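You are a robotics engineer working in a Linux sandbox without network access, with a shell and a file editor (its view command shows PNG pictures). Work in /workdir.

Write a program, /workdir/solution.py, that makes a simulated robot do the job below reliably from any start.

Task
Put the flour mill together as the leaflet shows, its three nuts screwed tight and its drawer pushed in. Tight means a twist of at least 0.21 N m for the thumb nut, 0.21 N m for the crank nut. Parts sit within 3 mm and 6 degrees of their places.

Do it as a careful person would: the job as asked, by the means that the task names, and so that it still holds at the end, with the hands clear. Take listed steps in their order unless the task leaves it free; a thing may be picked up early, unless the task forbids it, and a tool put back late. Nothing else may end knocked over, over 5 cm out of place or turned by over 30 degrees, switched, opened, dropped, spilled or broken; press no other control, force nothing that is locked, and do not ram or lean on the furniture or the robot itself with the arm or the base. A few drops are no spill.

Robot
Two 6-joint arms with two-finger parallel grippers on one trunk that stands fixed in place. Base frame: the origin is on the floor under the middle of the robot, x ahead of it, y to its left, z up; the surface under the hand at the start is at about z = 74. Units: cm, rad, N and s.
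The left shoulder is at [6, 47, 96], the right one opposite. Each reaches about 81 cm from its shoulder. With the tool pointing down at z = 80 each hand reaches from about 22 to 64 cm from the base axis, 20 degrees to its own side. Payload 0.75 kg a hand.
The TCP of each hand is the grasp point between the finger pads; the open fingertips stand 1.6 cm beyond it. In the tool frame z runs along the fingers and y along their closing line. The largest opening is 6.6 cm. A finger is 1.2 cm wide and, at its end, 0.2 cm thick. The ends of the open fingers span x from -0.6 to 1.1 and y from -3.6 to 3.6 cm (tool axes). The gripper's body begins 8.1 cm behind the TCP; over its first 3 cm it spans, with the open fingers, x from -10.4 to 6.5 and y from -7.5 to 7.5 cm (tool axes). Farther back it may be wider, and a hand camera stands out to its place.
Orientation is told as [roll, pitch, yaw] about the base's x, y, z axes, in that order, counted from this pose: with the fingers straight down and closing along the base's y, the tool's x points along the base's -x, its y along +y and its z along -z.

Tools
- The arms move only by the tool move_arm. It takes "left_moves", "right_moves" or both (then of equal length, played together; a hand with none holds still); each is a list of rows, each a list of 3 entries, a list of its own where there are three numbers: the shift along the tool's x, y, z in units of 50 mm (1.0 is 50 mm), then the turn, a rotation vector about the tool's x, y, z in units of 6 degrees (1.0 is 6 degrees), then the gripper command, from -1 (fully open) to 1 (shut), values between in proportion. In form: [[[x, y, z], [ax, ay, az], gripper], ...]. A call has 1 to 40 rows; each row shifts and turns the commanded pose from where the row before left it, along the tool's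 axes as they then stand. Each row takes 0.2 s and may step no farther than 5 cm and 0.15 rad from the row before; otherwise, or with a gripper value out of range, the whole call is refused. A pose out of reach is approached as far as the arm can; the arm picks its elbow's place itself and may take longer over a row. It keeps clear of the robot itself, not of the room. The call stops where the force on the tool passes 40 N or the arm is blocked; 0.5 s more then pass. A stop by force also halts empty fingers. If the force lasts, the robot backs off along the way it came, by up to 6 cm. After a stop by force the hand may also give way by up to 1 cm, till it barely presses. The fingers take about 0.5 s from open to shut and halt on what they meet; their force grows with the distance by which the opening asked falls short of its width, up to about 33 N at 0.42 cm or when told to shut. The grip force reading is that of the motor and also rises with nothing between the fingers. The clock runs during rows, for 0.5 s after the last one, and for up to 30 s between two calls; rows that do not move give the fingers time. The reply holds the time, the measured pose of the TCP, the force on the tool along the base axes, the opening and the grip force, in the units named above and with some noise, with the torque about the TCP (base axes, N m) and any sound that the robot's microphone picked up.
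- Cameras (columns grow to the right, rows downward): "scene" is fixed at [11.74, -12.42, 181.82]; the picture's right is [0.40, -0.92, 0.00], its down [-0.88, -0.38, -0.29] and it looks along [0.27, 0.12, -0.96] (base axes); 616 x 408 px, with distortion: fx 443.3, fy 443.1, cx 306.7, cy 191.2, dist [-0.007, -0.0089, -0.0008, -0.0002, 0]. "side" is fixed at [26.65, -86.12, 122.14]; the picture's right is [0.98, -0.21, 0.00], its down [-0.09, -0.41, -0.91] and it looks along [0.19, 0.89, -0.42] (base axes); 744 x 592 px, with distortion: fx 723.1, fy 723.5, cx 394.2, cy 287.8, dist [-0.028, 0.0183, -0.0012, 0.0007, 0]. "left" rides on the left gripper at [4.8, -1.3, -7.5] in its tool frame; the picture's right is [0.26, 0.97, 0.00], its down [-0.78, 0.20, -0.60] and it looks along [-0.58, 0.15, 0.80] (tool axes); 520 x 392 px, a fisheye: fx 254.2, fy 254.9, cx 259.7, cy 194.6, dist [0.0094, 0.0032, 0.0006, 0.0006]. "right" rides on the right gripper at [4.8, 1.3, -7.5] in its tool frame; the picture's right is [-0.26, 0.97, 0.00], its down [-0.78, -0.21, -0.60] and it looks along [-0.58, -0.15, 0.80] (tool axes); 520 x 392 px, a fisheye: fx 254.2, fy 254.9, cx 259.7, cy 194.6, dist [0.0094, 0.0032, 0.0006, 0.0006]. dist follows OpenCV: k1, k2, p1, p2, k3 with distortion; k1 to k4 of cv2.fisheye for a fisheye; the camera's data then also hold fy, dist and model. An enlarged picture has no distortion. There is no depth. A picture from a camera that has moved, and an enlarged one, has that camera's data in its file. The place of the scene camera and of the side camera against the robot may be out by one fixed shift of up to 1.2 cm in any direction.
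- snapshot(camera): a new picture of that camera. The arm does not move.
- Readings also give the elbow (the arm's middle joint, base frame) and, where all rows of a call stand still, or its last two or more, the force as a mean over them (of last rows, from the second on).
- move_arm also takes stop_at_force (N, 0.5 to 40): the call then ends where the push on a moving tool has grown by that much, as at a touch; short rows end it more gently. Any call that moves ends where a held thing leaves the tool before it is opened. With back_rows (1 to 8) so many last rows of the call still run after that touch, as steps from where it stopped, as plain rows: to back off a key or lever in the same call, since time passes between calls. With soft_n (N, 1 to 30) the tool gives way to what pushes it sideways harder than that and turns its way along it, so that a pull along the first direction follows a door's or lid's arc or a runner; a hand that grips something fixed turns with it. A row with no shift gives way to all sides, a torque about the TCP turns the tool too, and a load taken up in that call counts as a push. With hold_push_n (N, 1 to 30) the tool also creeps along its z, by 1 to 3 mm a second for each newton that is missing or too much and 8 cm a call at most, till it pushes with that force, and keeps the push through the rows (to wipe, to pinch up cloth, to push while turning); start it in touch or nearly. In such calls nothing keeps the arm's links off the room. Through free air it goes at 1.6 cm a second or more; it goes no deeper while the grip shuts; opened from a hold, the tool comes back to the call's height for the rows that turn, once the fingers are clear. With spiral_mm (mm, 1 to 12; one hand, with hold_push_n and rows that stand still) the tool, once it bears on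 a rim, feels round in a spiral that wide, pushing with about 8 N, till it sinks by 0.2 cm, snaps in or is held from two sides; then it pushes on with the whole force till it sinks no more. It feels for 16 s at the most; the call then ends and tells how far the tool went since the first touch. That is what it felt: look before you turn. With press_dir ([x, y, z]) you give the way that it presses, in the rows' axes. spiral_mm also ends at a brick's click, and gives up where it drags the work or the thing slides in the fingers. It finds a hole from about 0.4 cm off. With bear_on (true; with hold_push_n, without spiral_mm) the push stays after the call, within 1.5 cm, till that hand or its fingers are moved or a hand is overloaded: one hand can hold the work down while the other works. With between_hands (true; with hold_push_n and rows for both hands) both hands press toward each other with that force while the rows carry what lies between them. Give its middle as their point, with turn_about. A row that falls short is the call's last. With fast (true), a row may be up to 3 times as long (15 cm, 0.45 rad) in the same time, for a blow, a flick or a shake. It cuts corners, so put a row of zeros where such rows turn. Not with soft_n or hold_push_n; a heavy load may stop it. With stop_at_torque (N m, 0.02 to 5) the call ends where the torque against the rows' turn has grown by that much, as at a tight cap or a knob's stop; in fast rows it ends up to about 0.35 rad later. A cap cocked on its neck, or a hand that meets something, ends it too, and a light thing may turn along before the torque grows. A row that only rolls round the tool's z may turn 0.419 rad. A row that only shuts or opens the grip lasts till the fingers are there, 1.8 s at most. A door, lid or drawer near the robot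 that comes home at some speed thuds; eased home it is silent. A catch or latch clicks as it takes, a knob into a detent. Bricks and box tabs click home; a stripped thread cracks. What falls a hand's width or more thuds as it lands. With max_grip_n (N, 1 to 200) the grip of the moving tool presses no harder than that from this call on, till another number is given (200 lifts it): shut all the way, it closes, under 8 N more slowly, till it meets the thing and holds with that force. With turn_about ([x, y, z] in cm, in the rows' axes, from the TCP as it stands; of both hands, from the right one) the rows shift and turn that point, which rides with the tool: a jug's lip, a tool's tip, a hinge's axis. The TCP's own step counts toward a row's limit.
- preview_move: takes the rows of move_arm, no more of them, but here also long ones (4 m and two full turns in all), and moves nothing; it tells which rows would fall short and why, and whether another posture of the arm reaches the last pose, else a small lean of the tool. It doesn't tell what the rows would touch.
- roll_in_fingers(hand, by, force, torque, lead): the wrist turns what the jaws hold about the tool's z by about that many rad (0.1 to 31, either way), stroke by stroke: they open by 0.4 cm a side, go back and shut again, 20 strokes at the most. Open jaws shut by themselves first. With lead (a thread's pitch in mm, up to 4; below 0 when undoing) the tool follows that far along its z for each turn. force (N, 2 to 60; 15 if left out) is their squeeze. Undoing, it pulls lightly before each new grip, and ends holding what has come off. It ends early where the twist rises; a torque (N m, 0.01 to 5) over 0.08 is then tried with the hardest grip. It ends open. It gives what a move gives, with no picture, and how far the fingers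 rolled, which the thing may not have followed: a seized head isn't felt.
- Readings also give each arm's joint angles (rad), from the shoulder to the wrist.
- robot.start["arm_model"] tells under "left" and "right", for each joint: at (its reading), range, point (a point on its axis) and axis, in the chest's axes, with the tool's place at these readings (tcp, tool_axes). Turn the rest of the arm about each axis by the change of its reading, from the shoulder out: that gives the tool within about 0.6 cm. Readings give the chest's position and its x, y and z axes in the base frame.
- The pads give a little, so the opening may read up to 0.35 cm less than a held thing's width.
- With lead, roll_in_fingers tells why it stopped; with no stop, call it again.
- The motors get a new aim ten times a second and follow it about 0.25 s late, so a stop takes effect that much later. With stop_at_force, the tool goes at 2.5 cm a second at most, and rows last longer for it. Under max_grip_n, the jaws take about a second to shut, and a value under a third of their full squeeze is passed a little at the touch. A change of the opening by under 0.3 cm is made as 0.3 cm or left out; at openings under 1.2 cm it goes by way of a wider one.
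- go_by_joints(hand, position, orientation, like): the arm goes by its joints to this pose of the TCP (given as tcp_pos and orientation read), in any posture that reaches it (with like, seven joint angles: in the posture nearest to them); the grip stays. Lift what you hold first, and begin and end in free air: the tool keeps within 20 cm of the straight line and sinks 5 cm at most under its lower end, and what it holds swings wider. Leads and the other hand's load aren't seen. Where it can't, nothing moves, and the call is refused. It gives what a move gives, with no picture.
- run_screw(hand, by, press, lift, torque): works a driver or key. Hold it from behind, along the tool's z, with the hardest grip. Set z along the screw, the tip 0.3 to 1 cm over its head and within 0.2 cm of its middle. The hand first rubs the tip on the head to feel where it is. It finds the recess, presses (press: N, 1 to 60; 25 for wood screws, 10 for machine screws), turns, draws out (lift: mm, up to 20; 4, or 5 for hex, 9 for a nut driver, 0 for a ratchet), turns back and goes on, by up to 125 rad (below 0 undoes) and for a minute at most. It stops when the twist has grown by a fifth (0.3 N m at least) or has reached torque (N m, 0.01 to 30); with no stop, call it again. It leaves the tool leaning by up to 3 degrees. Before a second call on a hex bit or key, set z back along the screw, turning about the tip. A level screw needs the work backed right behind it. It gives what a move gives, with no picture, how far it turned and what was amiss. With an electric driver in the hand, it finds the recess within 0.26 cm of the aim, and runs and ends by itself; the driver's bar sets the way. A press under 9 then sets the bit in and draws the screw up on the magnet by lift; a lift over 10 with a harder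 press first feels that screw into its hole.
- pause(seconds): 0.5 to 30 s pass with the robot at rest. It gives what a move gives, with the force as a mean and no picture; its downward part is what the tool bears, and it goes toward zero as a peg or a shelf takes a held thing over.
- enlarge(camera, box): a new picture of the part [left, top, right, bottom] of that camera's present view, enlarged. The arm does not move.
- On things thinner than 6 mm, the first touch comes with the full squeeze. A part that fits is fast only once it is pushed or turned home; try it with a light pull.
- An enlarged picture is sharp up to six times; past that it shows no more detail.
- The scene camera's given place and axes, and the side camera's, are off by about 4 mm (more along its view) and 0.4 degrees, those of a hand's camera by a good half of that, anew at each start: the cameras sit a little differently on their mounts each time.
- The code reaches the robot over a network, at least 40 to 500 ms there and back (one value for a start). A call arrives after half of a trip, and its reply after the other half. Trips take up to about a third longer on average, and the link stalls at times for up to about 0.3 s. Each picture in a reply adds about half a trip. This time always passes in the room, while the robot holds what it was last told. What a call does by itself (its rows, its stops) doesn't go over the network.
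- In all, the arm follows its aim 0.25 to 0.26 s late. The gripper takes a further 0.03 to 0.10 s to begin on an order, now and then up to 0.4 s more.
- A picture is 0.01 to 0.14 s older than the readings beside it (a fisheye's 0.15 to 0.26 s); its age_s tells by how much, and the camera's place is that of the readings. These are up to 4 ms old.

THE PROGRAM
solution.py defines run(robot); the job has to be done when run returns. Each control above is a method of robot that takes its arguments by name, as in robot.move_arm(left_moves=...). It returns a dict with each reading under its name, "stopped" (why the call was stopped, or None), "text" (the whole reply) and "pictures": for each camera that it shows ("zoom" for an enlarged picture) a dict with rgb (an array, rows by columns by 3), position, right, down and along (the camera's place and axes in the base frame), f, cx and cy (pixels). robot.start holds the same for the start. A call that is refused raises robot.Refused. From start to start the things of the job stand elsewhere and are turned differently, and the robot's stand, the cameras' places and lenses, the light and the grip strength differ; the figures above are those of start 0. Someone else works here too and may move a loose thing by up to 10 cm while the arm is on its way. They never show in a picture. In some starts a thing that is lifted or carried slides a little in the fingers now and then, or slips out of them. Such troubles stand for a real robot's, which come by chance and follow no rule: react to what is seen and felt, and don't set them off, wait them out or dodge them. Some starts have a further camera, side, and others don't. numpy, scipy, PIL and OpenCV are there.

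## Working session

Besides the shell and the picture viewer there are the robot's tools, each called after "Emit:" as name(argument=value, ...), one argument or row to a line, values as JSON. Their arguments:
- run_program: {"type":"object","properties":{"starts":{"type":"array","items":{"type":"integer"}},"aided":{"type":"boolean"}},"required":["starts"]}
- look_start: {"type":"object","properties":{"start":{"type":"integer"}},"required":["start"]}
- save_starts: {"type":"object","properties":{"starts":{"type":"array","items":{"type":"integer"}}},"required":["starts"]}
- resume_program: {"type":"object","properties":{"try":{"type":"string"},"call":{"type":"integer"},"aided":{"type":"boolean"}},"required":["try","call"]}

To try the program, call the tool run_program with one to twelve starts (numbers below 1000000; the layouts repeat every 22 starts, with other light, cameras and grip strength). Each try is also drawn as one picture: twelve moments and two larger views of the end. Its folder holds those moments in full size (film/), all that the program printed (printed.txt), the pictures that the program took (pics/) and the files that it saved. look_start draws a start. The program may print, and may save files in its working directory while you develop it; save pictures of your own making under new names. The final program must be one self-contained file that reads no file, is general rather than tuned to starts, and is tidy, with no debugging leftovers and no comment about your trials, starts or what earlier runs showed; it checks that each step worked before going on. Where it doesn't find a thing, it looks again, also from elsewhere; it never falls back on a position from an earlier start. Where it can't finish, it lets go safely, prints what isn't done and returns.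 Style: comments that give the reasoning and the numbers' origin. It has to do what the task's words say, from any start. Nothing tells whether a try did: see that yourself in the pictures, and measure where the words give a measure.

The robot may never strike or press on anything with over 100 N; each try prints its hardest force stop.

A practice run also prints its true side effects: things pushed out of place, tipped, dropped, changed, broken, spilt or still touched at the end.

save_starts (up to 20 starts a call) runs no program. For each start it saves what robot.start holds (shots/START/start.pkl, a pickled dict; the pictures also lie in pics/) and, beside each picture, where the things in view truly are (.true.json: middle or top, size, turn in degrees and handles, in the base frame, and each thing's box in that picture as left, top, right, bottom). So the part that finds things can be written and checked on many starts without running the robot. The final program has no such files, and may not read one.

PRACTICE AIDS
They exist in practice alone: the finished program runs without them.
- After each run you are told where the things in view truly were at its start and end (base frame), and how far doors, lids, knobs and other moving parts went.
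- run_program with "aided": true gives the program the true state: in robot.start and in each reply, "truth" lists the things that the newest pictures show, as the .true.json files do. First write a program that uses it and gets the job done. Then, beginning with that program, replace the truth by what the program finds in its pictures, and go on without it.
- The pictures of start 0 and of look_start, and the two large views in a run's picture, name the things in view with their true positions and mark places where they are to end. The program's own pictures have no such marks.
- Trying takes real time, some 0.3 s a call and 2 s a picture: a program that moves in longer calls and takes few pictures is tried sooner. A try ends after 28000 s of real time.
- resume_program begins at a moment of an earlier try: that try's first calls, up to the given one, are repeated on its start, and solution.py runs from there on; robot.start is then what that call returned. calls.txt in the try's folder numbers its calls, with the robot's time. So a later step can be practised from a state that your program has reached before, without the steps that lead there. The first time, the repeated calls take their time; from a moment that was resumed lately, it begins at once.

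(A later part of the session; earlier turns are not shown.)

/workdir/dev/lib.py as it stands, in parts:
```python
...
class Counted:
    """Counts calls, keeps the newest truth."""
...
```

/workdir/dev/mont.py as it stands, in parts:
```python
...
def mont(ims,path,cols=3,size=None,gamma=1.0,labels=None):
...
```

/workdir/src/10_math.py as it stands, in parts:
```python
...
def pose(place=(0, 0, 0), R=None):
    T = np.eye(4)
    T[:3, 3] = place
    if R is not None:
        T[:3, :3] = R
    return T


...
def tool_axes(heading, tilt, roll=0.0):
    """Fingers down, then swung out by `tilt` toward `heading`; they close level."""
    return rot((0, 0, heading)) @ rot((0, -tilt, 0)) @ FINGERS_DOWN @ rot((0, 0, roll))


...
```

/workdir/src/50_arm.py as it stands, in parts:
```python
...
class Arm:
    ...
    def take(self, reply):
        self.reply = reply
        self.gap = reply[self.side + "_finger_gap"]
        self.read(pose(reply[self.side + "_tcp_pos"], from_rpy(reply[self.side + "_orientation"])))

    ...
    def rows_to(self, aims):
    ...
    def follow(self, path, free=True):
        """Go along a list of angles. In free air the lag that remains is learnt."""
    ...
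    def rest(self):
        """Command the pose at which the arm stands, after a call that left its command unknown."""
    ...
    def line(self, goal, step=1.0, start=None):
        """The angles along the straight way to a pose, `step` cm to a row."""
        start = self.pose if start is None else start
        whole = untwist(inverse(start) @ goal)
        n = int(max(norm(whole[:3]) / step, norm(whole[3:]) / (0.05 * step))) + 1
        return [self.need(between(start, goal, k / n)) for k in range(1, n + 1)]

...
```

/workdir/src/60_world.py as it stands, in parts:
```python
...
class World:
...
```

```bash
cd /workdir; cat src/70_paths.py src/75_parts.py dev/lib.py
```

```text
# ---------------------------------------------------------------------------
# Keeping clear
# ---------------------------------------------------------------------------

def link_spine(arm, q):
    """Points along forearm and wrist; the links lie within LINK_RADIUS of them."""
    T, points, _ = chain(q)
    return arm.shoulder + np.concatenate([np.linspace(points[2], points[3], 9), [apply(T, (0, 0, -17))]])


LINK_RADIUS = 4.2


class Space:
    """What one arm must keep clear of, as things stand now."""

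    def __init__(self, world, arm, without=(), extra=(), moved=None):
        self.arm = arm
        moved = moved or {}
        clouds = [apply(moved.get(t, t.pose), t.cloud) for t in world.things
                  if t.known and t.parent is not arm and t not in without]
        other = world.other(arm)
        if other not in without:
            clouds += [apply(other.pose, other.palm_cloud), apply(other.pose, finger_cloud(round(other.gap, 1))),
                       (link_spine(other, other.q)[:, None] + LINK_RADIUS * BALL).reshape(-1, 3)]
        self.tree = cKDTree(np.concatenate(clouds + list(extra) + world.surroundings))

    def room(self, points, most=4.0):
        return min(most, float(self.tree.query(points, distance_upper_bound=most)[0].min()))

    def hand_room(self, T, q, gap, load=None, most=4.0):
        """The least distance from the arm, and from its load (points in the tool's axes), to anything."""
        body = apply(T, self.arm.palm_cloud)
        rest = apply(T, finger_cloud(round(gap, 1)))
        if load is not None:
            rest = np.concatenate([rest, apply(T, load)])
        return min(self.room(np.concatenate([body, rest]), most), body[:, 2].min() - TABLE,
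                   self.room(link_spine(self.arm, q), most + LINK_RADIUS) - LINK_RADIUS,
                   2 * (rest[:, 2].min() - TABLE) + 0.5)


BALL = unit([v for v in itertools.product((-1, 0, 1), repeat=3) if any(v)])


def joint_line(a, b):
    """Angles from a to b, in rows that move the tool by 3 cm and 0.13 rad at most."""
    J = joint_slopes((a + b) / 2) @ (b - a)
    n = int(max(norm(J[:3]) / 3.0, norm(J[3:]) / 0.13, np.abs(b - a).max() / 0.13)) + 1
    return list(np.linspace(a, b, n + 1)[1:])


def ways_out(arm, space, T, gap, load):
    """Straight ways up, or back along the fingers and up, that lose no room: (length, list of angles)."""
    first = arm.angles_for(T, 0.15)
    if first is None:
        first = arm.q
    least = space.hand_room(T, first, gap, load)
    ways = [(0.0, [first], least)]
    inward = unit((arm.shoulder - T[:3, 3]) * (1, 1, 0))
    for direction, after in ((UP, UP), (UP, unit(UP + inward)), (-T[:3, 2], UP), (-T[:3, 2], unit(UP + inward))):
        path, here = [first], T
        for k in range(1, 15):
            here = shifted(here, 2.0 * (direction if k <= 3 else after))
            q = arm.angles_for(here, 0.05)
            room = space.hand_room(here, q, gap, load) if q is not None else -1
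            if room < min(least - 0.25, 1.5) or room < 0.15:
                break
            path = path + [q]
            if k % 2 == 0 or k == 1:
                ways.append((2.0 * k, path, room))
    return ways


def route(world, arm, goal):
    """Angles that lead the arm and its load to the goal with room to spare."""
    space = Space(world, arm)
    load = apply(arm.held.local, arm.held.cloud) if arm.held else None
    arm.need(goal)
    outs, ins = (ways_out(arm, space, T, arm.gap, load) for T in (arm.pose, goal))
    pairs = sorted(itertools.product(outs, ins), key=lambda pair: pair[0][0] + pair[1][0])

    def clear(path, least):
        order = sorted(range(len(path)), key=lambda k: abs(k - len(path) / 2) % 4)
        return all(space.hand_room(arm.pose_at(path[k]), path[k], arm.gap, load, least + 0.1) >= least for k in order)

    for least, over in ((2.0, False), (2.0, True), (1.0, False), (1.0, True), (0.4, False)):
        for (_, out, room_a), (_, into, room_b) in pairs:
            if min(room_a, room_b) < least:
                continue
            middle = joint_line(out[-1], into[-1])
            if over:  # by way of a posture that is drawn in and up
                via = (out[-1] + into[-1]) / 2 + (0, -0.5, 0.15, 0, 0, 0)
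                middle = joint_line(out[-1], via) + joint_line(via, into[-1])
            if clear(middle, least):
                return out[1:] + middle + into[-2::-1]
    raise Trouble(f"no clear way for the {arm.side} arm")


def travel(world, arm, goal):
    """Go to a pose in free air; the last stretch is slowed, so that the arm ends as in a short move."""
    path = route(world, arm, goal)
    before = path[-2] if len(path) > 1 else arm.q
    arm.follow(path[:-1] + [before + share * (path[-1] - before) for share in (0.55, 0.85, 1)])
# ---------------------------------------------------------------------------
# The parts, and how they are held
# ---------------------------------------------------------------------------

# mesh; fold: in how many turns it fits; spot: the point of the part between the fingertips;
# width: its width there; headings: of the hand against the part (None: any); tilts: of the hand,
# the best first (degrees).
Kind = collections.namedtuple("Kind", "mesh fold spot width headings tilts")
ROUND = 24
KINDS = {
    "base": Kind(base_mesh, 1, None, 0, None, ()),
    "board": Kind(board_mesh, 1, None, 0, None, ()),
    "bushing": Kind(bushing_mesh, ROUND, (0, 0, 1.3), 2.6, None, (35, 25, 42, 15, 0)),
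    "spindle": Kind(spindle_mesh, 4, (0, 0, 9.5), 1.0, None, (35, 42, 25, 50)),
    "burr": Kind(burr_mesh, 4, (0, 0, 2.25), 2.4, None, (42, 35, 48)),
    "housing": Kind(housing_mesh, 2, (0, 0, 2.8), 5.8, None, (42, 35, 48)),
    "hopper": Kind(hopper_mesh, ROUND, (0, 4.275, 4.75), 0.25, (0, 180), (20, 30, 10, 0, 40)),
    "spacer": Kind(spacer_mesh, ROUND, (0, 0, 6.3), 1.6, None, (35, 25, 42, 15, 50)),
    "bridge": Kind(bridge_mesh, 2, (0, 0, 0.2), 3.0, (0, 180), (25, 15, 35, 0, 42)),
    "crank": Kind(crank_mesh, 1, (4.5, 0, 0.9), 1.3, (0, 180), (20, 10, 30, 0, 40)),
    "thumb nut": Kind(thumb_nut_mesh, ROUND, (0, 0, 0.45), 2.8, None, (0,)),
    "crank nut": Kind(crank_nut_mesh, ROUND, (0, 0, 1.35), 2.95, None, (0,)),
    "drawer": Kind(drawer_mesh, 1, (0, -1, 2.5), 5.8, (90, 270), (35, 25, 42, 15)),
}


def hand_on(kind, heading, tilt):
    """The tool's pose in the axes of a part that it holds."""
    R = tool_axes(heading * DEG, tilt * DEG)
    # The part's axis leaves the pad near its lower corner, so that it crosses as much pad as can be.
    # A nut's axis has to be the tool's own.
    x = 0.0 if kind.endswith("nut") and tilt == 0 else PAD_X + tilt / 160
    return pose(np.array(KINDS[kind].spot) - R @ (x, 0, TIP), R)


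def open_for(kind):
    return min(KINDS[kind].width + 1.6, WIDEST)


def ease(arm, space, T, gap, heights):
    """How well the hand fares at these heights over a pose: 0 at best, None where it cannot be."""
    path = [arm.angles_for(raised(T, h)) for h in heights]
    if any(q is None for q in path):
        return None
    room = 2.0
    for h, q in zip(heights, path):
        room = min(room, space.hand_room(raised(T, max(h, 1.0)), q, gap, most=2.0))
        if room < 0.45:
            return None
    q = np.array(path)
    strain = (max(0.0, 0.7 - q[:, 2].min()) * 3 + max(0.0, 0.7 - q[:, 4].min()) * 3
              + 0.2 * np.abs(q[:, 3]).max() ** 2 + 0.05 * np.abs(q[:, 5]).max() ** 2)
    return -strain - (2.0 - room) ** 2 / 2


def holds(kind):
    spec = KINDS[kind]
    return [(heading, tilt) for tilt in spec.tilts for heading in spec.headings or range(0, 360, 15)]


def turns(kind):
    return [k * 2 * math.pi / KINDS[kind].fold for k in range(KINDS[kind].fold)]


def options(world, arm, thing, T, heights):
    """For each tilt and heading, the ease of holding the thing where it has the pose T."""
    space, found = Space(world, arm, without=(thing, world.other(arm))), {}
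    own = cKDTree(thing.cloud)
    tried = {}
    for (heading, tilt), turn in itertools.product(holds(thing.kind), turns(thing.kind)):
        hand = spun(T, turn) @ hand_on(thing.kind, heading, tilt)
        key = tuple(np.round(hand[:3].ravel(), 3))
        if key not in tried:
            tried[key] = ease(arm, space, hand, open_for(thing.kind), heights)
        if tried[key] is not None:
            found[heading, tilt, turn] = tried[key]
    return found
"""Development: loads src/*.py into one namespace, with logging hooks."""
import glob, os, pickle, sys, time, json
for _f in sorted(glob.glob('/workdir/src/*.py')): exec(compile(open(_f).read(),_f,'exec'))
np.set_printoptions(precision=2,suppress=True,linewidth=200)
cv2.setNumThreads(1)
NAMES={'flour mill base':'base','bushing':'bushing','spindle':'spindle','cone burr':'burr','burr housing':'housing','hopper':'hopper','spacer':'spacer','bridge bar':'bridge','crank':'crank','thumb nut':'thumb nut','crank nut':'crank nut','flour drawer':'drawer','mill parts board':'board'}
def true_pose(t):
    T=flat(t['centre'][0],t['centre'][1],t['foot_top_z'][0],t['yaw']*DEG)
    return T@pose((-4.89,0,0)) if t['name']=='crank' else T
def draw(pic,items,gamma=0.6):
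    im=np.uint8(255*(pic.rgb/255.)**gamma).copy()
    for px,col in items:
        for x,y in px: cv2.circle(im,(int(round(x*16)),int(round(y*16))),10,col,-1,cv2.LINE_AA,4)
    return im
class Counted:
    """Counts calls, keeps the newest truth."""
    def __init__(s,robot,n=0): s._r=robot; s.n=n; s.start=robot.start; s.Refused=robot.Refused; s.truth={}; s.clock=0
    def __getattr__(s,name):
        if name.startswith('_'): raise AttributeError(name)
        f=getattr(s._r,name)
        def call(**kw):
            s.n+=1; r=f(**kw); s.clock=r.get('clock',s.clock)
            if 'truth' in r: s.last_truth=r['truth']
            return r
        return call
    def __getstate__(s): return dict(n=s.n,start=None,truth={},clock=s.clock)
LOG=dict(fits=[],pic=None,n=0,robot=None,items=[],text=[])
_fit=fit
def flush():
    if LOG['pic'] is not None and LOG['items']:
        os.makedirs('ov',exist_ok=True); im=draw(LOG['pic'],LOG['items'])
        for k,t in enumerate(LOG['text']): cv2.putText(im,t,(3,12+13*k),0,0.42,(255,0,255),1,cv2.LINE_AA)
        cv2.imwrite('ov/%04d.jpg'%LOG['n'],im[...,::-1])
    LOG['items']=[]; LOG['text']=[]
def fit(picture,mesh,T,prior,screens):
    t0=time.process_time(); m=_fit(picture,mesh,T,prior,screens)
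    if LOG['robot'] is None: return m
    if picture is not LOG['pic']: flush(); LOG['pic']=picture; LOG['n']=LOG['robot'].n
    name=getattr(mesh,'name','fingers')
    if m is None: print('   fit',LOG['n'],name,'out of view'); return m
    T1=T@twist(m.twist); p,d=outline(picture,mesh,T1,screens,5)
    LOG['items'].append((picture.project(apply(T1,p)),(0,255,0) if m.support>0.3 else (255,0,0)))
    LOG['text'].append('%d %s sup %.2f odd %.1f'%(LOG['n'],name,m.support,m.oddness))
    print('   fit %d %-9s %s f%4d sup %.2f odd %.1f n %4d d'%(LOG['n'],name,picture.camera.name[:2],picture.f,m.support,m.oddness,m.count),np.r_[m.twist[:3]*10,m.twist[3:]/DEG].round(1),'%.2fs'%(time.process_time()-t0))
    if m.support>0.25:
        os.makedirs('fits',exist_ok=True)
        if picture.camera.arm: pickle.dump(dict(name=name,T=T1,prior=prior,screens=None if screens is None else screens.astype(np.float32),pic={k:getattr(picture,k) for k in ('f','fy','centre','model','dist','told')},png=cv2.imencode('.jpg',picture.rgb,[1,97])[1]),open('fits/%04d_%s.pkl'%(LOG['n'],name.replace(' ','')),'wb'))
    return m
def save(world,tag,**more):
    flush(); os.makedirs('state',exist_ok=True); n=world.robot.n
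    pickle.dump((world,more),open('state/%04d_%s.pkl'%(n,tag),'wb')); print('== saved',n,tag,'clock',world.robot.clock)
def load(path,robot):
    world,more=pickle.load(open(path,'rb')); r=world.robot; r._r=robot; r.start=robot.start; r.Refused=robot.Refused; LOG['robot']=r
    for a in world.arms: a.take(robot.start) if a.side+'_tcp_pos' in robot.start else None
    return world,more
def show_truth(world,*things):
    tr=world.robot.snapshot(camera='side' if 'side' in world.cameras else 'scene').get('truth',[])
    for th in things:
        c=apply(th.pose,th.mesh.middle); cand=[t for t in tr if NAMES.get(t['name'])==th.kind]
        if not cand: print('   truth: no',th.kind); continue
        t=min(cand,key=lambda t:norm(c-t['centre'])); print('   truth',th.kind,t['centre'],'yaw',t['yaw'],'tilt',t['tilt'],'| belief',c,'yaw %.1f tilt %.1f'%(yaw_of(th.pose)/DEG,lean_of(th.pose)/DEG))
```

```bash
cd /workdir; cat runs/014_start0/printed.txt | cut -c1-220; ls runs/014_start0 runs/014_start0/ov runs/014_start0/state; cat dev/mont.py
```

```text
   fit 3 fingers   le f 450 sup 0.84 odd 1.7 n  178 d [ 3.5 -0.6 -2.1  0.1  0.2  0. ] 0.03s
   fit 5 fingers   le f 737 sup 0.86 odd 0.3 n  290 d [ 0.  0. -0.  0. -0.  0.] 0.03s
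left [-0.04  0.13  0.38 -0.    0.   -0.  ]
   fit 9 fingers   ri f 440 sup 0.84 odd 1.4 n  174 d [-1.8  1.4  1.7  0.  -0.   0. ] 0.03s
   fit 11 fingers   ri f 787 sup 0.82 odd 0.5 n  297 d [-0.   0.   0.   0.1 -0.   0. ] 0.02s
right [-0.2  -0.   -0.22  0.    0.   -0.  ]
   fit 14 base      sc f2168 sup 0.72 odd 1.5 n  841 d [-7.5  4.   4.6  0.5  0.2 -0.2] 0.06s
[True]
   fit 15 bushing   sc f1697 sup 0.83 odd 0.7 n  113 d [-2.7 -0.  -0.   0.   0.  -0. ] 0.05s
   fit 15 bushing   sc f1697 sup 0.82 odd 0.4 n  117 d [-1.4 -0.2 -0.3  0.  -0.   0. ] 0.01s
   fit 15 spindle   sc f1697 sup 0.50 odd 0.7 n  254 d [-0.5  0.6  0.  -0.1  0.  -0.3] 0.02s
   fit 15 burr      sc f1697 sup 0.74 odd 0.1 n  167 d [-0.3  0.1 -0.1  0.   0.   0. ] 0.01s
   fit 15 spacer    sc f1697 sup 0.56 odd 0.4 n  130 d [ 0.1  0.4 -0.2 -0.  -0.  -0. ] 0.01s
   fit 15 spacer    sc f1697 sup 0.52 odd 0.4 n  131 d [ 0.2  0.2 -0.2 -0.  -0.  -0.1] 0.01s
   fit 15 bridge    sc f1697 sup 0.66 odd 0.7 n  401 d [-0.8 -0.7  0.8  0.   0.  -0. ] 0.02s
   fit 15 crank nut sc f1697 sup 0.79 odd 0.3 n   76 d [ 0.3  0.7  0.   0.   0.  -0.1] 0.01s
[True, True, True, True, True, True, True, True]
0.5674850940704346
35 (np.float64(-0.36), 150) (np.float64(-0.58), 90)
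25 (np.float64(-0.27), 150) (np.float64(-1.87), 90)
42 (np.float64(-0.43), 150) (np.float64(-0.59), 90)
15 (np.float64(-0.14), 135) None
0 (np.float64(-0.0), 90) None
   fit 18 spindle out of view
   fit 18 bridge    le f 254 sup 0.71 odd 0.5 n  261 d [-6.4 -0.3  0.6 -0.6  0.9 -0.1] 0.03s
   fit 18 spacer    le f 254 sup 0.56 odd 1.1 n  100 d [-0.7 -0.3 -2.5 -0.8  0.2  0. ] 0.04s
   fit 18 spacer    le f 254 sup 0.57 odd 0.5 n  105 d [-0.  -0.1 -0.1  0.  -0.  -0. ] 0.01s
   fit 18 burr out of view
   fit 18 crank nut out of view
   fit 18 bushing   le f 254 sup 0.70 odd 0.9 n  108 d [-0.1  0.2 -0.  -0.  -0.  -0.1] 0.01s
   fit 18 bushing   le f 254 sup 0.81 odd 1.2 n  137 d [ 0.2  0.3  0.2 -0.1 -0.1  0.1] 0.01s
   fit 18 thumb nut out of view
hidden [-0.71 -0.26  0.14  0.42 -0.79 -1.74]
4 [-1.98 -0.1  -1.53] [[-1.28 -3.1   0.68  0.    3.43  2.7 ]
 [ 0.55  0.9   1.78 -2.51 -1.89  2.28]]
   fit 20 bushing   le f1203 sup 0.80 odd 3.4 n  320 d [-0.6  0.   1.   0.1  0.   0.2] 0.07s
2 [ 0.09  0.54 -0.13] [[-1.28 -3.1   0.68  0.    3.34 -0.05]
 [ 0.55  1.03  1.78 -2.87 -1.89  2.28]]
   fit 22 bushing   le f1246 sup 0.80 odd 2.7 n  370 d [ 0.3 -0.2 -0.1  0.1  0.2 -0.1] 0.07s
0.8 [ 0.03  0.81 -0.91] [[-1.28 -3.1   0.68  0.    2.32 -2.61]
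 [ 0.55  2.29  1.78 -1.92 -1.89  2.28]]
0 [ 0.43 -0.91  0.26] [[-1.28 -3.1   0.68  0.   -0.27  1.72]
 [ 0.55  1.32  1.78 -3.05 -1.89  2.28]]
   fit 25 bushing   le f1164 sup 0.76 odd 1.9 n  399 d [-0.2  0.   0.   0.1  0.2 -0.1] 0.07s
[0.32 0.7  1.14]
[0.17 0.25 0.42]
[-0.21  0.33  0.32]
== saved 28 pregrip clock 28.9
gap 2.48 33.3 [-1.32  0.6  -0.39]
   fit 30 bushing   le f1176 sup 0.74 odd 1.5 n  388 d [ 1.   0.8  1.7 -0.1  0.9 -0.1] 0.04s
   fit 32 bushing   le f1155 sup 0.69 odd 0.4 n  381 d [-0.3  0.1 -0.2  0.1  0.1 -0.5] 0.06s
in hand [ 0.01 -0.02  0.11  0.02  0.02 -0.01] gap 2.48
   truth bushing [46.3, 33.0, 81.2] yaw -93.0 tilt 0 | belief [46.31 33.06 81.37] yaw -93.9 tilt 1.0
   fit 35 base      le f 254 sup 0.79 odd 1.2 n  557 d [-1.3  2.1  0.3  0.3  0.1  0.3] 0.08s
   fit 36 bushing   le f1165 sup 0.72 odd 0.1 n  385 d [-0.  -0.  -0.   0.   0.1  0.1] 0.07s
== saved 36 hover clock 37.0
3 [-0.17 -0.58  1.28] [-0.39  0.14  0.51]
   fit 38 base      le f 254 sup 0.73 odd 5.0 n  459 d [-0.6 -0.5 -1.   0.1  0.1  0. ] 0.03s
   fit 39 bushing   le f1155 sup 0.76 odd 0.3 n  381 d [ 0.  0.  0. -0. -0. -0.] 0.06s
2.2 [ 0.58 -0.51  0.02] [ 0.01 -0.29  0.04]
1.7 [ 1.19 -1.34  2.4 ] [-0.44 -0.55  0.05]
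   fit 42 base      le f 254 sup 0.71 odd 3.3 n  406 d [-0.   0.   0.5 -0.2  0.   0. ] 0.05s
   fit 43 bushing   le f1155 sup 0.77 odd 0.2 n  381 d [ 0. -0.  0.  0. -0. -0.] 0.06s
1.6 [ 0.55 -0.42  2.1 ] [-0.15 -0.24  0.18]
1.55 [-0.17  1.06  1.15] [0.2  0.08 0.17]
   truth bushing [46.6, -2.1, 81.9] yaw -152.0 tilt 1 | belief [46.5  -2.18 82.04] yaw -152.3 tilt 0.2
   truth base [46.5, -2.0, 83.5] yaw -92.0 tilt 0 | belief [46.48 -2.08 83.5 ] yaw -92.2 tilt 0.0
== saved 46 near clock 42.7
1.1 [-0.89  0.73 -1.54] [-1.9, 2.7, 3.2] clock: 43.5 left_tcp_pos: [46.68, -1.41, 83.33] left_orienta
0.7 [-1.69  1.78 -5.5 ] [1.0, -2.3, 5.6] clock: 44.5 left_tcp_pos: [46.74, -1.51, 83.32] left_orienta
0.3 [-2.86  2.25 -9.42] [1.3, -1.6, 9.1] clock: 45.5 left_tcp_pos: [46.85, -1.54, 83.31] left_orienta
0.0 [ -3.82   3.45 -12.39] [0.9, -4.0, 11.9] clock: 46.6 left_tcp_pos: [46.93, -1.63, 83.3] left_orientat
-0.3 [ -4.7    4.72 -15.35] [-2.6, 2.5, 13.1] clock: 48.0 left_tcp_pos: [47.0, -1.76, 83.29] left_orientat
   fit 52 base      le f 254 sup 0.71 odd 4.3 n  388 d [ 0.1  0.3  0.7 -0.   0.   0. ] 0.03s
   fit 53 bushing   le f1155 sup 0.75 odd 0.2 n  382 d [-0.  -0.   0.  -0.1  0.1  0.1] 0.07s
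rel [ 0.45  0.52  6.84  0.04 -0.   -1.06]
   truth bushing [47.0, -2.4, 81.8] yaw -152.0 tilt 1 | belief [46.97 -2.54 81.79] yaw -152.6 tilt 2.1
   truth base [46.5, -2.0, 83.5] yaw -92.0 tilt 0 | belief [46.49 -2.08 83.5 ] yaw -92.1 tilt 0.0
   fit 57 base      le f 254 sup 0.65 odd 6.7 n  439 d [ 0.1 -0.1  1.8  0.1  0.   0. ] 0.04s
   fit 58 bushing   le f1215 sup 0.36 odd 3.7 n  306 d [-1.2  2.5  2.5 -0.2  0.9 -0.3] 0.04s
rel [ 0.48  0.42  6.2   0.03  0.02 -1.06]
   truth bushing [47.0, -2.5, 81.8] yaw -152.0 tilt 0 | belief [46.87 -2.58 81.15] yaw -152.9 tilt 1.7
   truth base [46.5, -2.0, 83.5] yaw -92.0 tilt 0 | belief [46.49 -2.08 83.5 ] yaw -92.1 tilt 0.0
== saved 59 done clock 50.7
runs/014_start0:
calls.txt
film
film.png
fits
ov
pics
printed.txt
solution.py
state

runs/014_start0/ov:
0003.jpg
0005.jpg
0009.jpg
0011.jpg
0014.jpg
0015.jpg
0018.jpg
0020.jpg
0022.jpg
0025.jpg
0030.jpg
0032.jpg
0035.jpg
0036.jpg
0038.jpg
0039.jpg
0042.jpg
0043.jpg
0052.jpg
0053.jpg
0057.jpg
0058.jpg

runs/014_start0/state:
0028_pregrip.pkl
0036_hover.pkl
0046_near.pkl
0059_done.pkl
import numpy as np
from PIL import Image, ImageDraw
def mont(ims,path,cols=3,size=None,gamma=1.0,labels=None):
    ims=[Image.fromarray(np.uint8(255*(np.asarray(i)[...,:3]/255.)**gamma)) for i in ims]
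    if size: ims=[i.resize((size,int(size*i.size[1]/i.size[0])),Image.LANCZOS) for i in ims]
    w=max(i.size[0] for i in ims); h=max(i.size[1] for i in ims)
    W=Image.new('RGB',(w*cols,h*((len(ims)+cols-1)//cols)))
    for j,i in enumerate(ims):
        if labels: ImageDraw.Draw(i).text((3,3),str(labels[j]),fill=(255,255,0))
        W.paste(i,((j%cols)*w,(j//cols)*h))
    W.save(path)
```

View /workdir/start0/pics/000_scene.png

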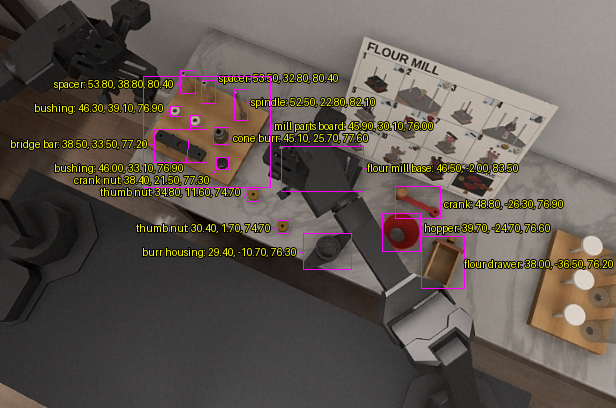

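View /workdir/start0/pics/000_side.png

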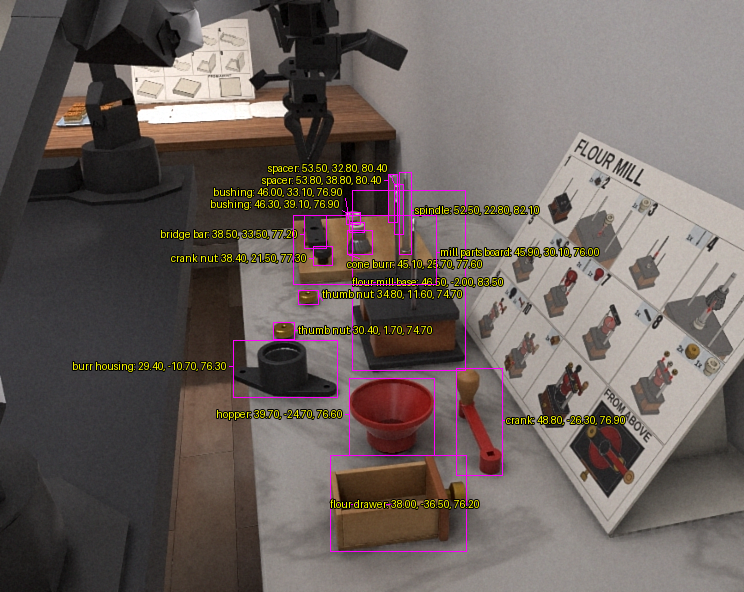

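```bash
cd /workdir; python -c "
import sys; sys.path.insert(0,'dev')
from mont import mont
from PIL import Image
fs=['0035','0042','0043','0052','0053','0058']
mont([Image.open('runs/014_start0/ov/%s.jpg'%f) for f in fs],'pics/m.png',3,460)
"
```

```text
(no output)
```

View /workdir/pics/m.png

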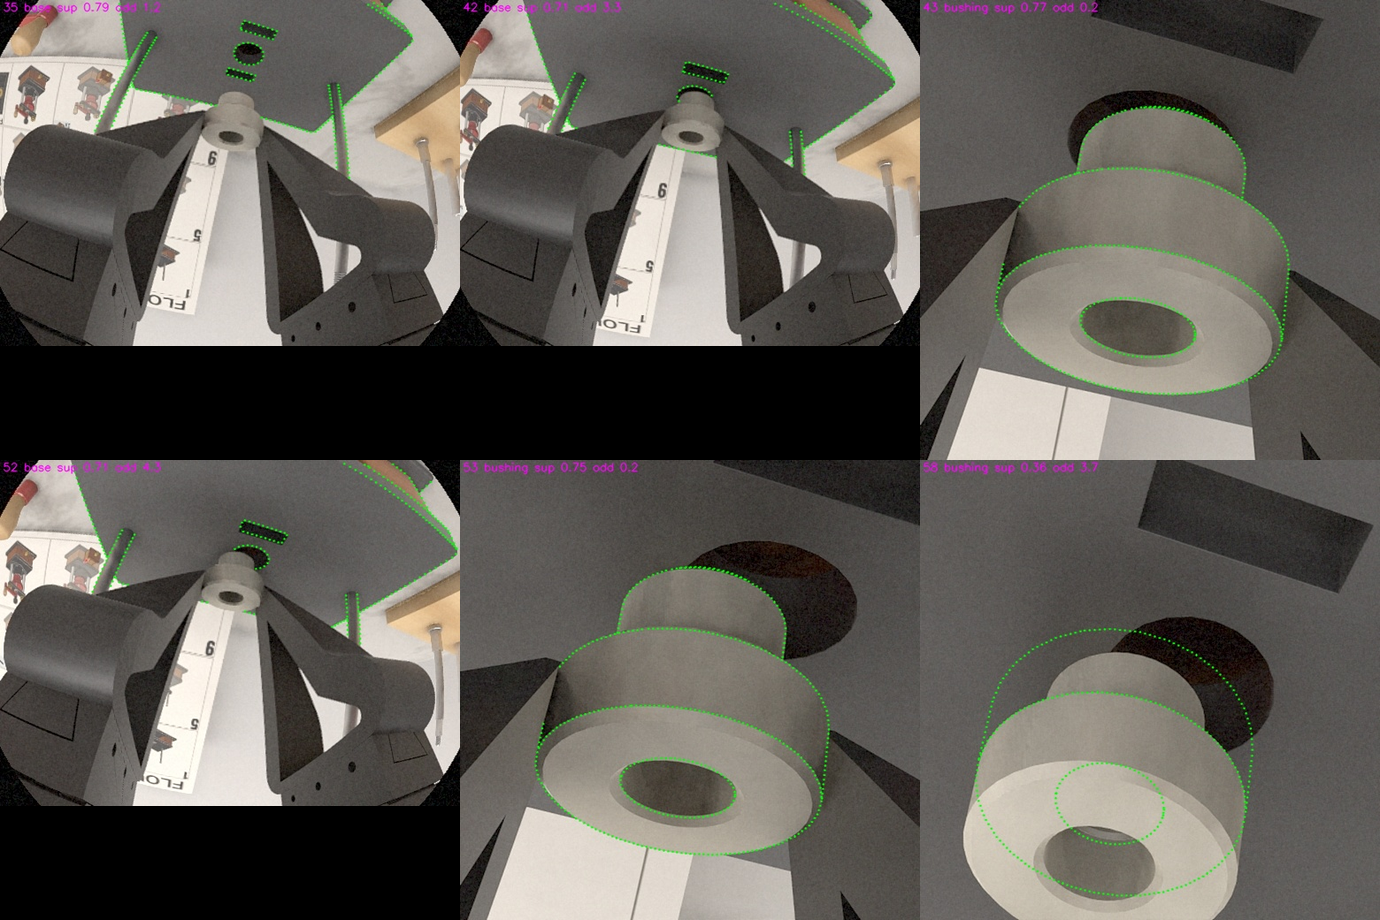

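```bash
cd /workdir; cp solution.py dev/test_insert1.py; cat > solution.py <<'EOF'
import sys; sys.path.insert(0,'/workdir/dev')
import lib
from lib import *
def run(robot):
    robot=Counted(robot); w=World(robot); w.surroundings=[]
    L,R=w.arms
    for a in w.arms: a.rest()
    L.follow(L.line(pose((40,22,104),tool_axes(-50*DEG,35*DEG)),3))
    R.follow(R.line(pose((35,-25,104),tool_axes(20*DEG,0)),3))
    log=[]
    def go(dl,n=1,tag=''):
        rows={a.side+'_moves':a.rows_to([a.aim+dl/n*(k+1) for k in range(n)]) for a in w.arms}
        r=robot.move_arm(**rows)
        for a in w.arms: a.take(r)
        log.append((tag,r['clock'],[a.aim.copy() for a in w.arms],[a.q.copy() for a in w.arms],[r[a.side+'_joint angles'] for a in w.arms],[r[a.side+'_ft_force'] for a in w.arms]))
    def wait(s,tag='wait'):
        r=robot.pause(seconds=s)
        for a in w.arms: a.take(r)
        log.append((tag,r['clock'],[a.aim.copy() for a in w.arms],[a.q.copy() for a in w.arms],[r[a.side+'_joint angles'] for a in w.arms],[r[a.side+'_ft_force'] for a in w.arms]))
    one=np.ones(6)/1000
    go(-40*one,3); go(40*one,3,'in')
    for k in range(8): wait(0.5)
    for k in range(4): wait(3)
    for k in range(30): go(0.5*one,1,'up')
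    for k in range(70): go(-0.7*one,1,'down')
    for k in range(20): go(3*one,1,'up3')
    for k in range(20): go(-3*one,1,'down3')
    for k in range(8): go(10*one,1,'up10')
    for k in range(8): go(-10*one,1,'down10')
    for k in range(4): wait(0.5)
    pickle.dump(log,open('log.pkl','wb'))
EOF
```

```text
(no output)
```

Emit:
run_program(
  starts=[0,3],
)

```text
start 0: the program ran to its end; ended at 154 s after 178 calls; force stops 0; side effects: none; picture: runs/015_start0/film.png
truly, at the start (base frame, cm): flour mill base middle [46.5, -2.0, 83.5], turned -92.0 degrees; flour drawer middle [38.0, -36.5, 76.2], turned 87.0 degrees; bushing middle [46.3, 39.1, 76.9], turned -93.0 degrees; bushing middle [46.0, 33.1, 76.9], turned -93.0 degrees; spindle middle [52.5, 22.8, 82.1], turned -93.0 degrees; cone burr middle [45.1, 25.7, 77.6], turned -93.0 degrees; burr housing middle [29.4, -10.7, 76.3], turned -30.0 degrees; hopper middle [39.7, -24.7, 76.6], turned -153.0 degrees; spacer middle [53.8, 38.8, 80.4], turned -93.0 degrees; spacer middle [53.5, 32.8, 80.4], turned -93.0 degrees; bridge bar middle [38.5, 33.5, 77.2], turned -93.0 degrees; crank middle [48.8, -26.3, 76.9], turned 87.0 degrees; thumb nut middle [34.8, 11.6, 74.7], turned 65.0 degrees; thumb nut middle [30.4, 1.7, 74.7], turned -32.0 degrees; crank nut middle [38.4, 21.5, 77.3], turned 87.0 degrees; mill parts board middle [45.9, 30.1, 76.0], turned -93.0 degrees
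truly, at the end (base frame, cm): flour mill base middle [46.5, -2.0, 83.5], turned -92.0 degrees; flour drawer middle [38.0, -36.5, 76.2], turned 87.0 degrees; bushing middle [46.3, 39.1, 76.9], turned -93.0 degrees; bushing middle [46.0, 33.1, 76.9], turned -93.0 degrees; spindle middle [52.5, 22.8, 82.1], turned -93.0 degrees; cone burr middle [45.1, 25.7, 77.6], turned -93.0 degrees; burr housing middle [29.4, -10.7, 76.3], turned -30.0 degrees; hopper middle [39.7, -24.7, 76.6], turned -153.0 degrees; spacer middle [53.8, 38.8, 80.4], turned -93.0 degrees; spacer middle [53.5, 32.8, 80.4], turned -93.0 degrees; bridge bar middle [38.5, 33.5, 77.2], turned -93.0 degrees; crank middle [48.8, -26.3, 76.9], turned 87.0 degrees; thumb nut middle [34.8, 11.6, 74.7], turned 65.0 degrees; thumb nut middle [30.4, 1.7, 74.7], turned -32.0 degrees; crank nut middle [38.4, 21.5, 77.3], turned 87.0 degrees; mill parts board middle [45.9, 30.1, 76.0], turned -93.0 degrees

start 3: the program ran to its end; ended at 183 s after 178 calls; force stops 0; side effects: none; picture: runs/015_start3/film.png
truly, at the start (base frame, cm): flour mill base middle [46.1, 8.0, 83.5], turned -90.0 degrees; flour drawer middle [33.8, -29.2, 76.2], turned 43.0 degrees; bushing middle [45.1, 49.3, 76.9], turned -89.0 degrees; bushing middle [45.2, 43.3, 76.9], turned -89.0 degrees; spindle middle [52.5, 33.5, 82.1], turned -89.0 degrees; cone burr middle [44.9, 35.8, 77.6], turned -89.0 degrees; burr housing middle [30.2, -12.7, 76.3], turned 111.0 degrees; hopper middle [44.6, -12.4, 76.6], turned -64.0 degrees; spacer middle [52.6, 49.5, 80.4], turned -89.0 degrees; spacer middle [52.7, 43.5, 80.4], turned -89.0 degrees; bridge bar middle [37.7, 43.2, 77.2], turned -89.0 degrees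; crank middle [49.1, -27.1, 76.9], turned 113.0 degrees; thumb nut middle [27.8, 7.3, 74.7], turned -85.0 degrees; thumb nut middle [34.7, 1.7, 74.7], turned 141.0 degrees; crank nut middle [38.5, 31.2, 77.3], turned 91.0 degrees; mill parts board middle [45.3, 40.3, 76.0], turned -89.0 degrees
truly, at the end (base frame, cm): flour mill base middle [46.1, 8.0, 83.5], turned -90.0 degrees; flour drawer middle [33.8, -29.2, 76.2], turned 43.0 degrees; bushing middle [45.1, 49.3, 76.9], turned -89.0 degrees; bushing middle [45.2, 43.3, 76.9], turned -89.0 degrees; spindle middle [52.5, 33.5, 82.1], turned -89.0 degrees; cone burr middle [44.9, 35.8, 77.6], turned -89.0 degrees; burr housing middle [30.2, -12.7, 76.3], turned 111.0 degrees; hopper middle [44.6, -12.4, 76.6], turned -64.0 degrees; spacer middle [52.6, 49.5, 80.4], turned -89.0 degrees; spacer middle [52.7, 43.5, 80.4], turned -89.0 degrees; bridge bar middle [37.7, 43.2, 77.2], turned -89.0 degrees; crank middle [49.1, -27.1, 76.9], turned 113.0 degrees; thumb nut middle [27.8, 7.3, 74.7], turned -85.0 degrees; thumb nut middle [34.7, 1.7, 74.7], turned 141.0 degrees; crank nut middle [38.5, 31.2, 77.3], turned 91.0 degrees; pusher middle [36.1, -53.8, 79.6], turned -90.0 degrees
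```

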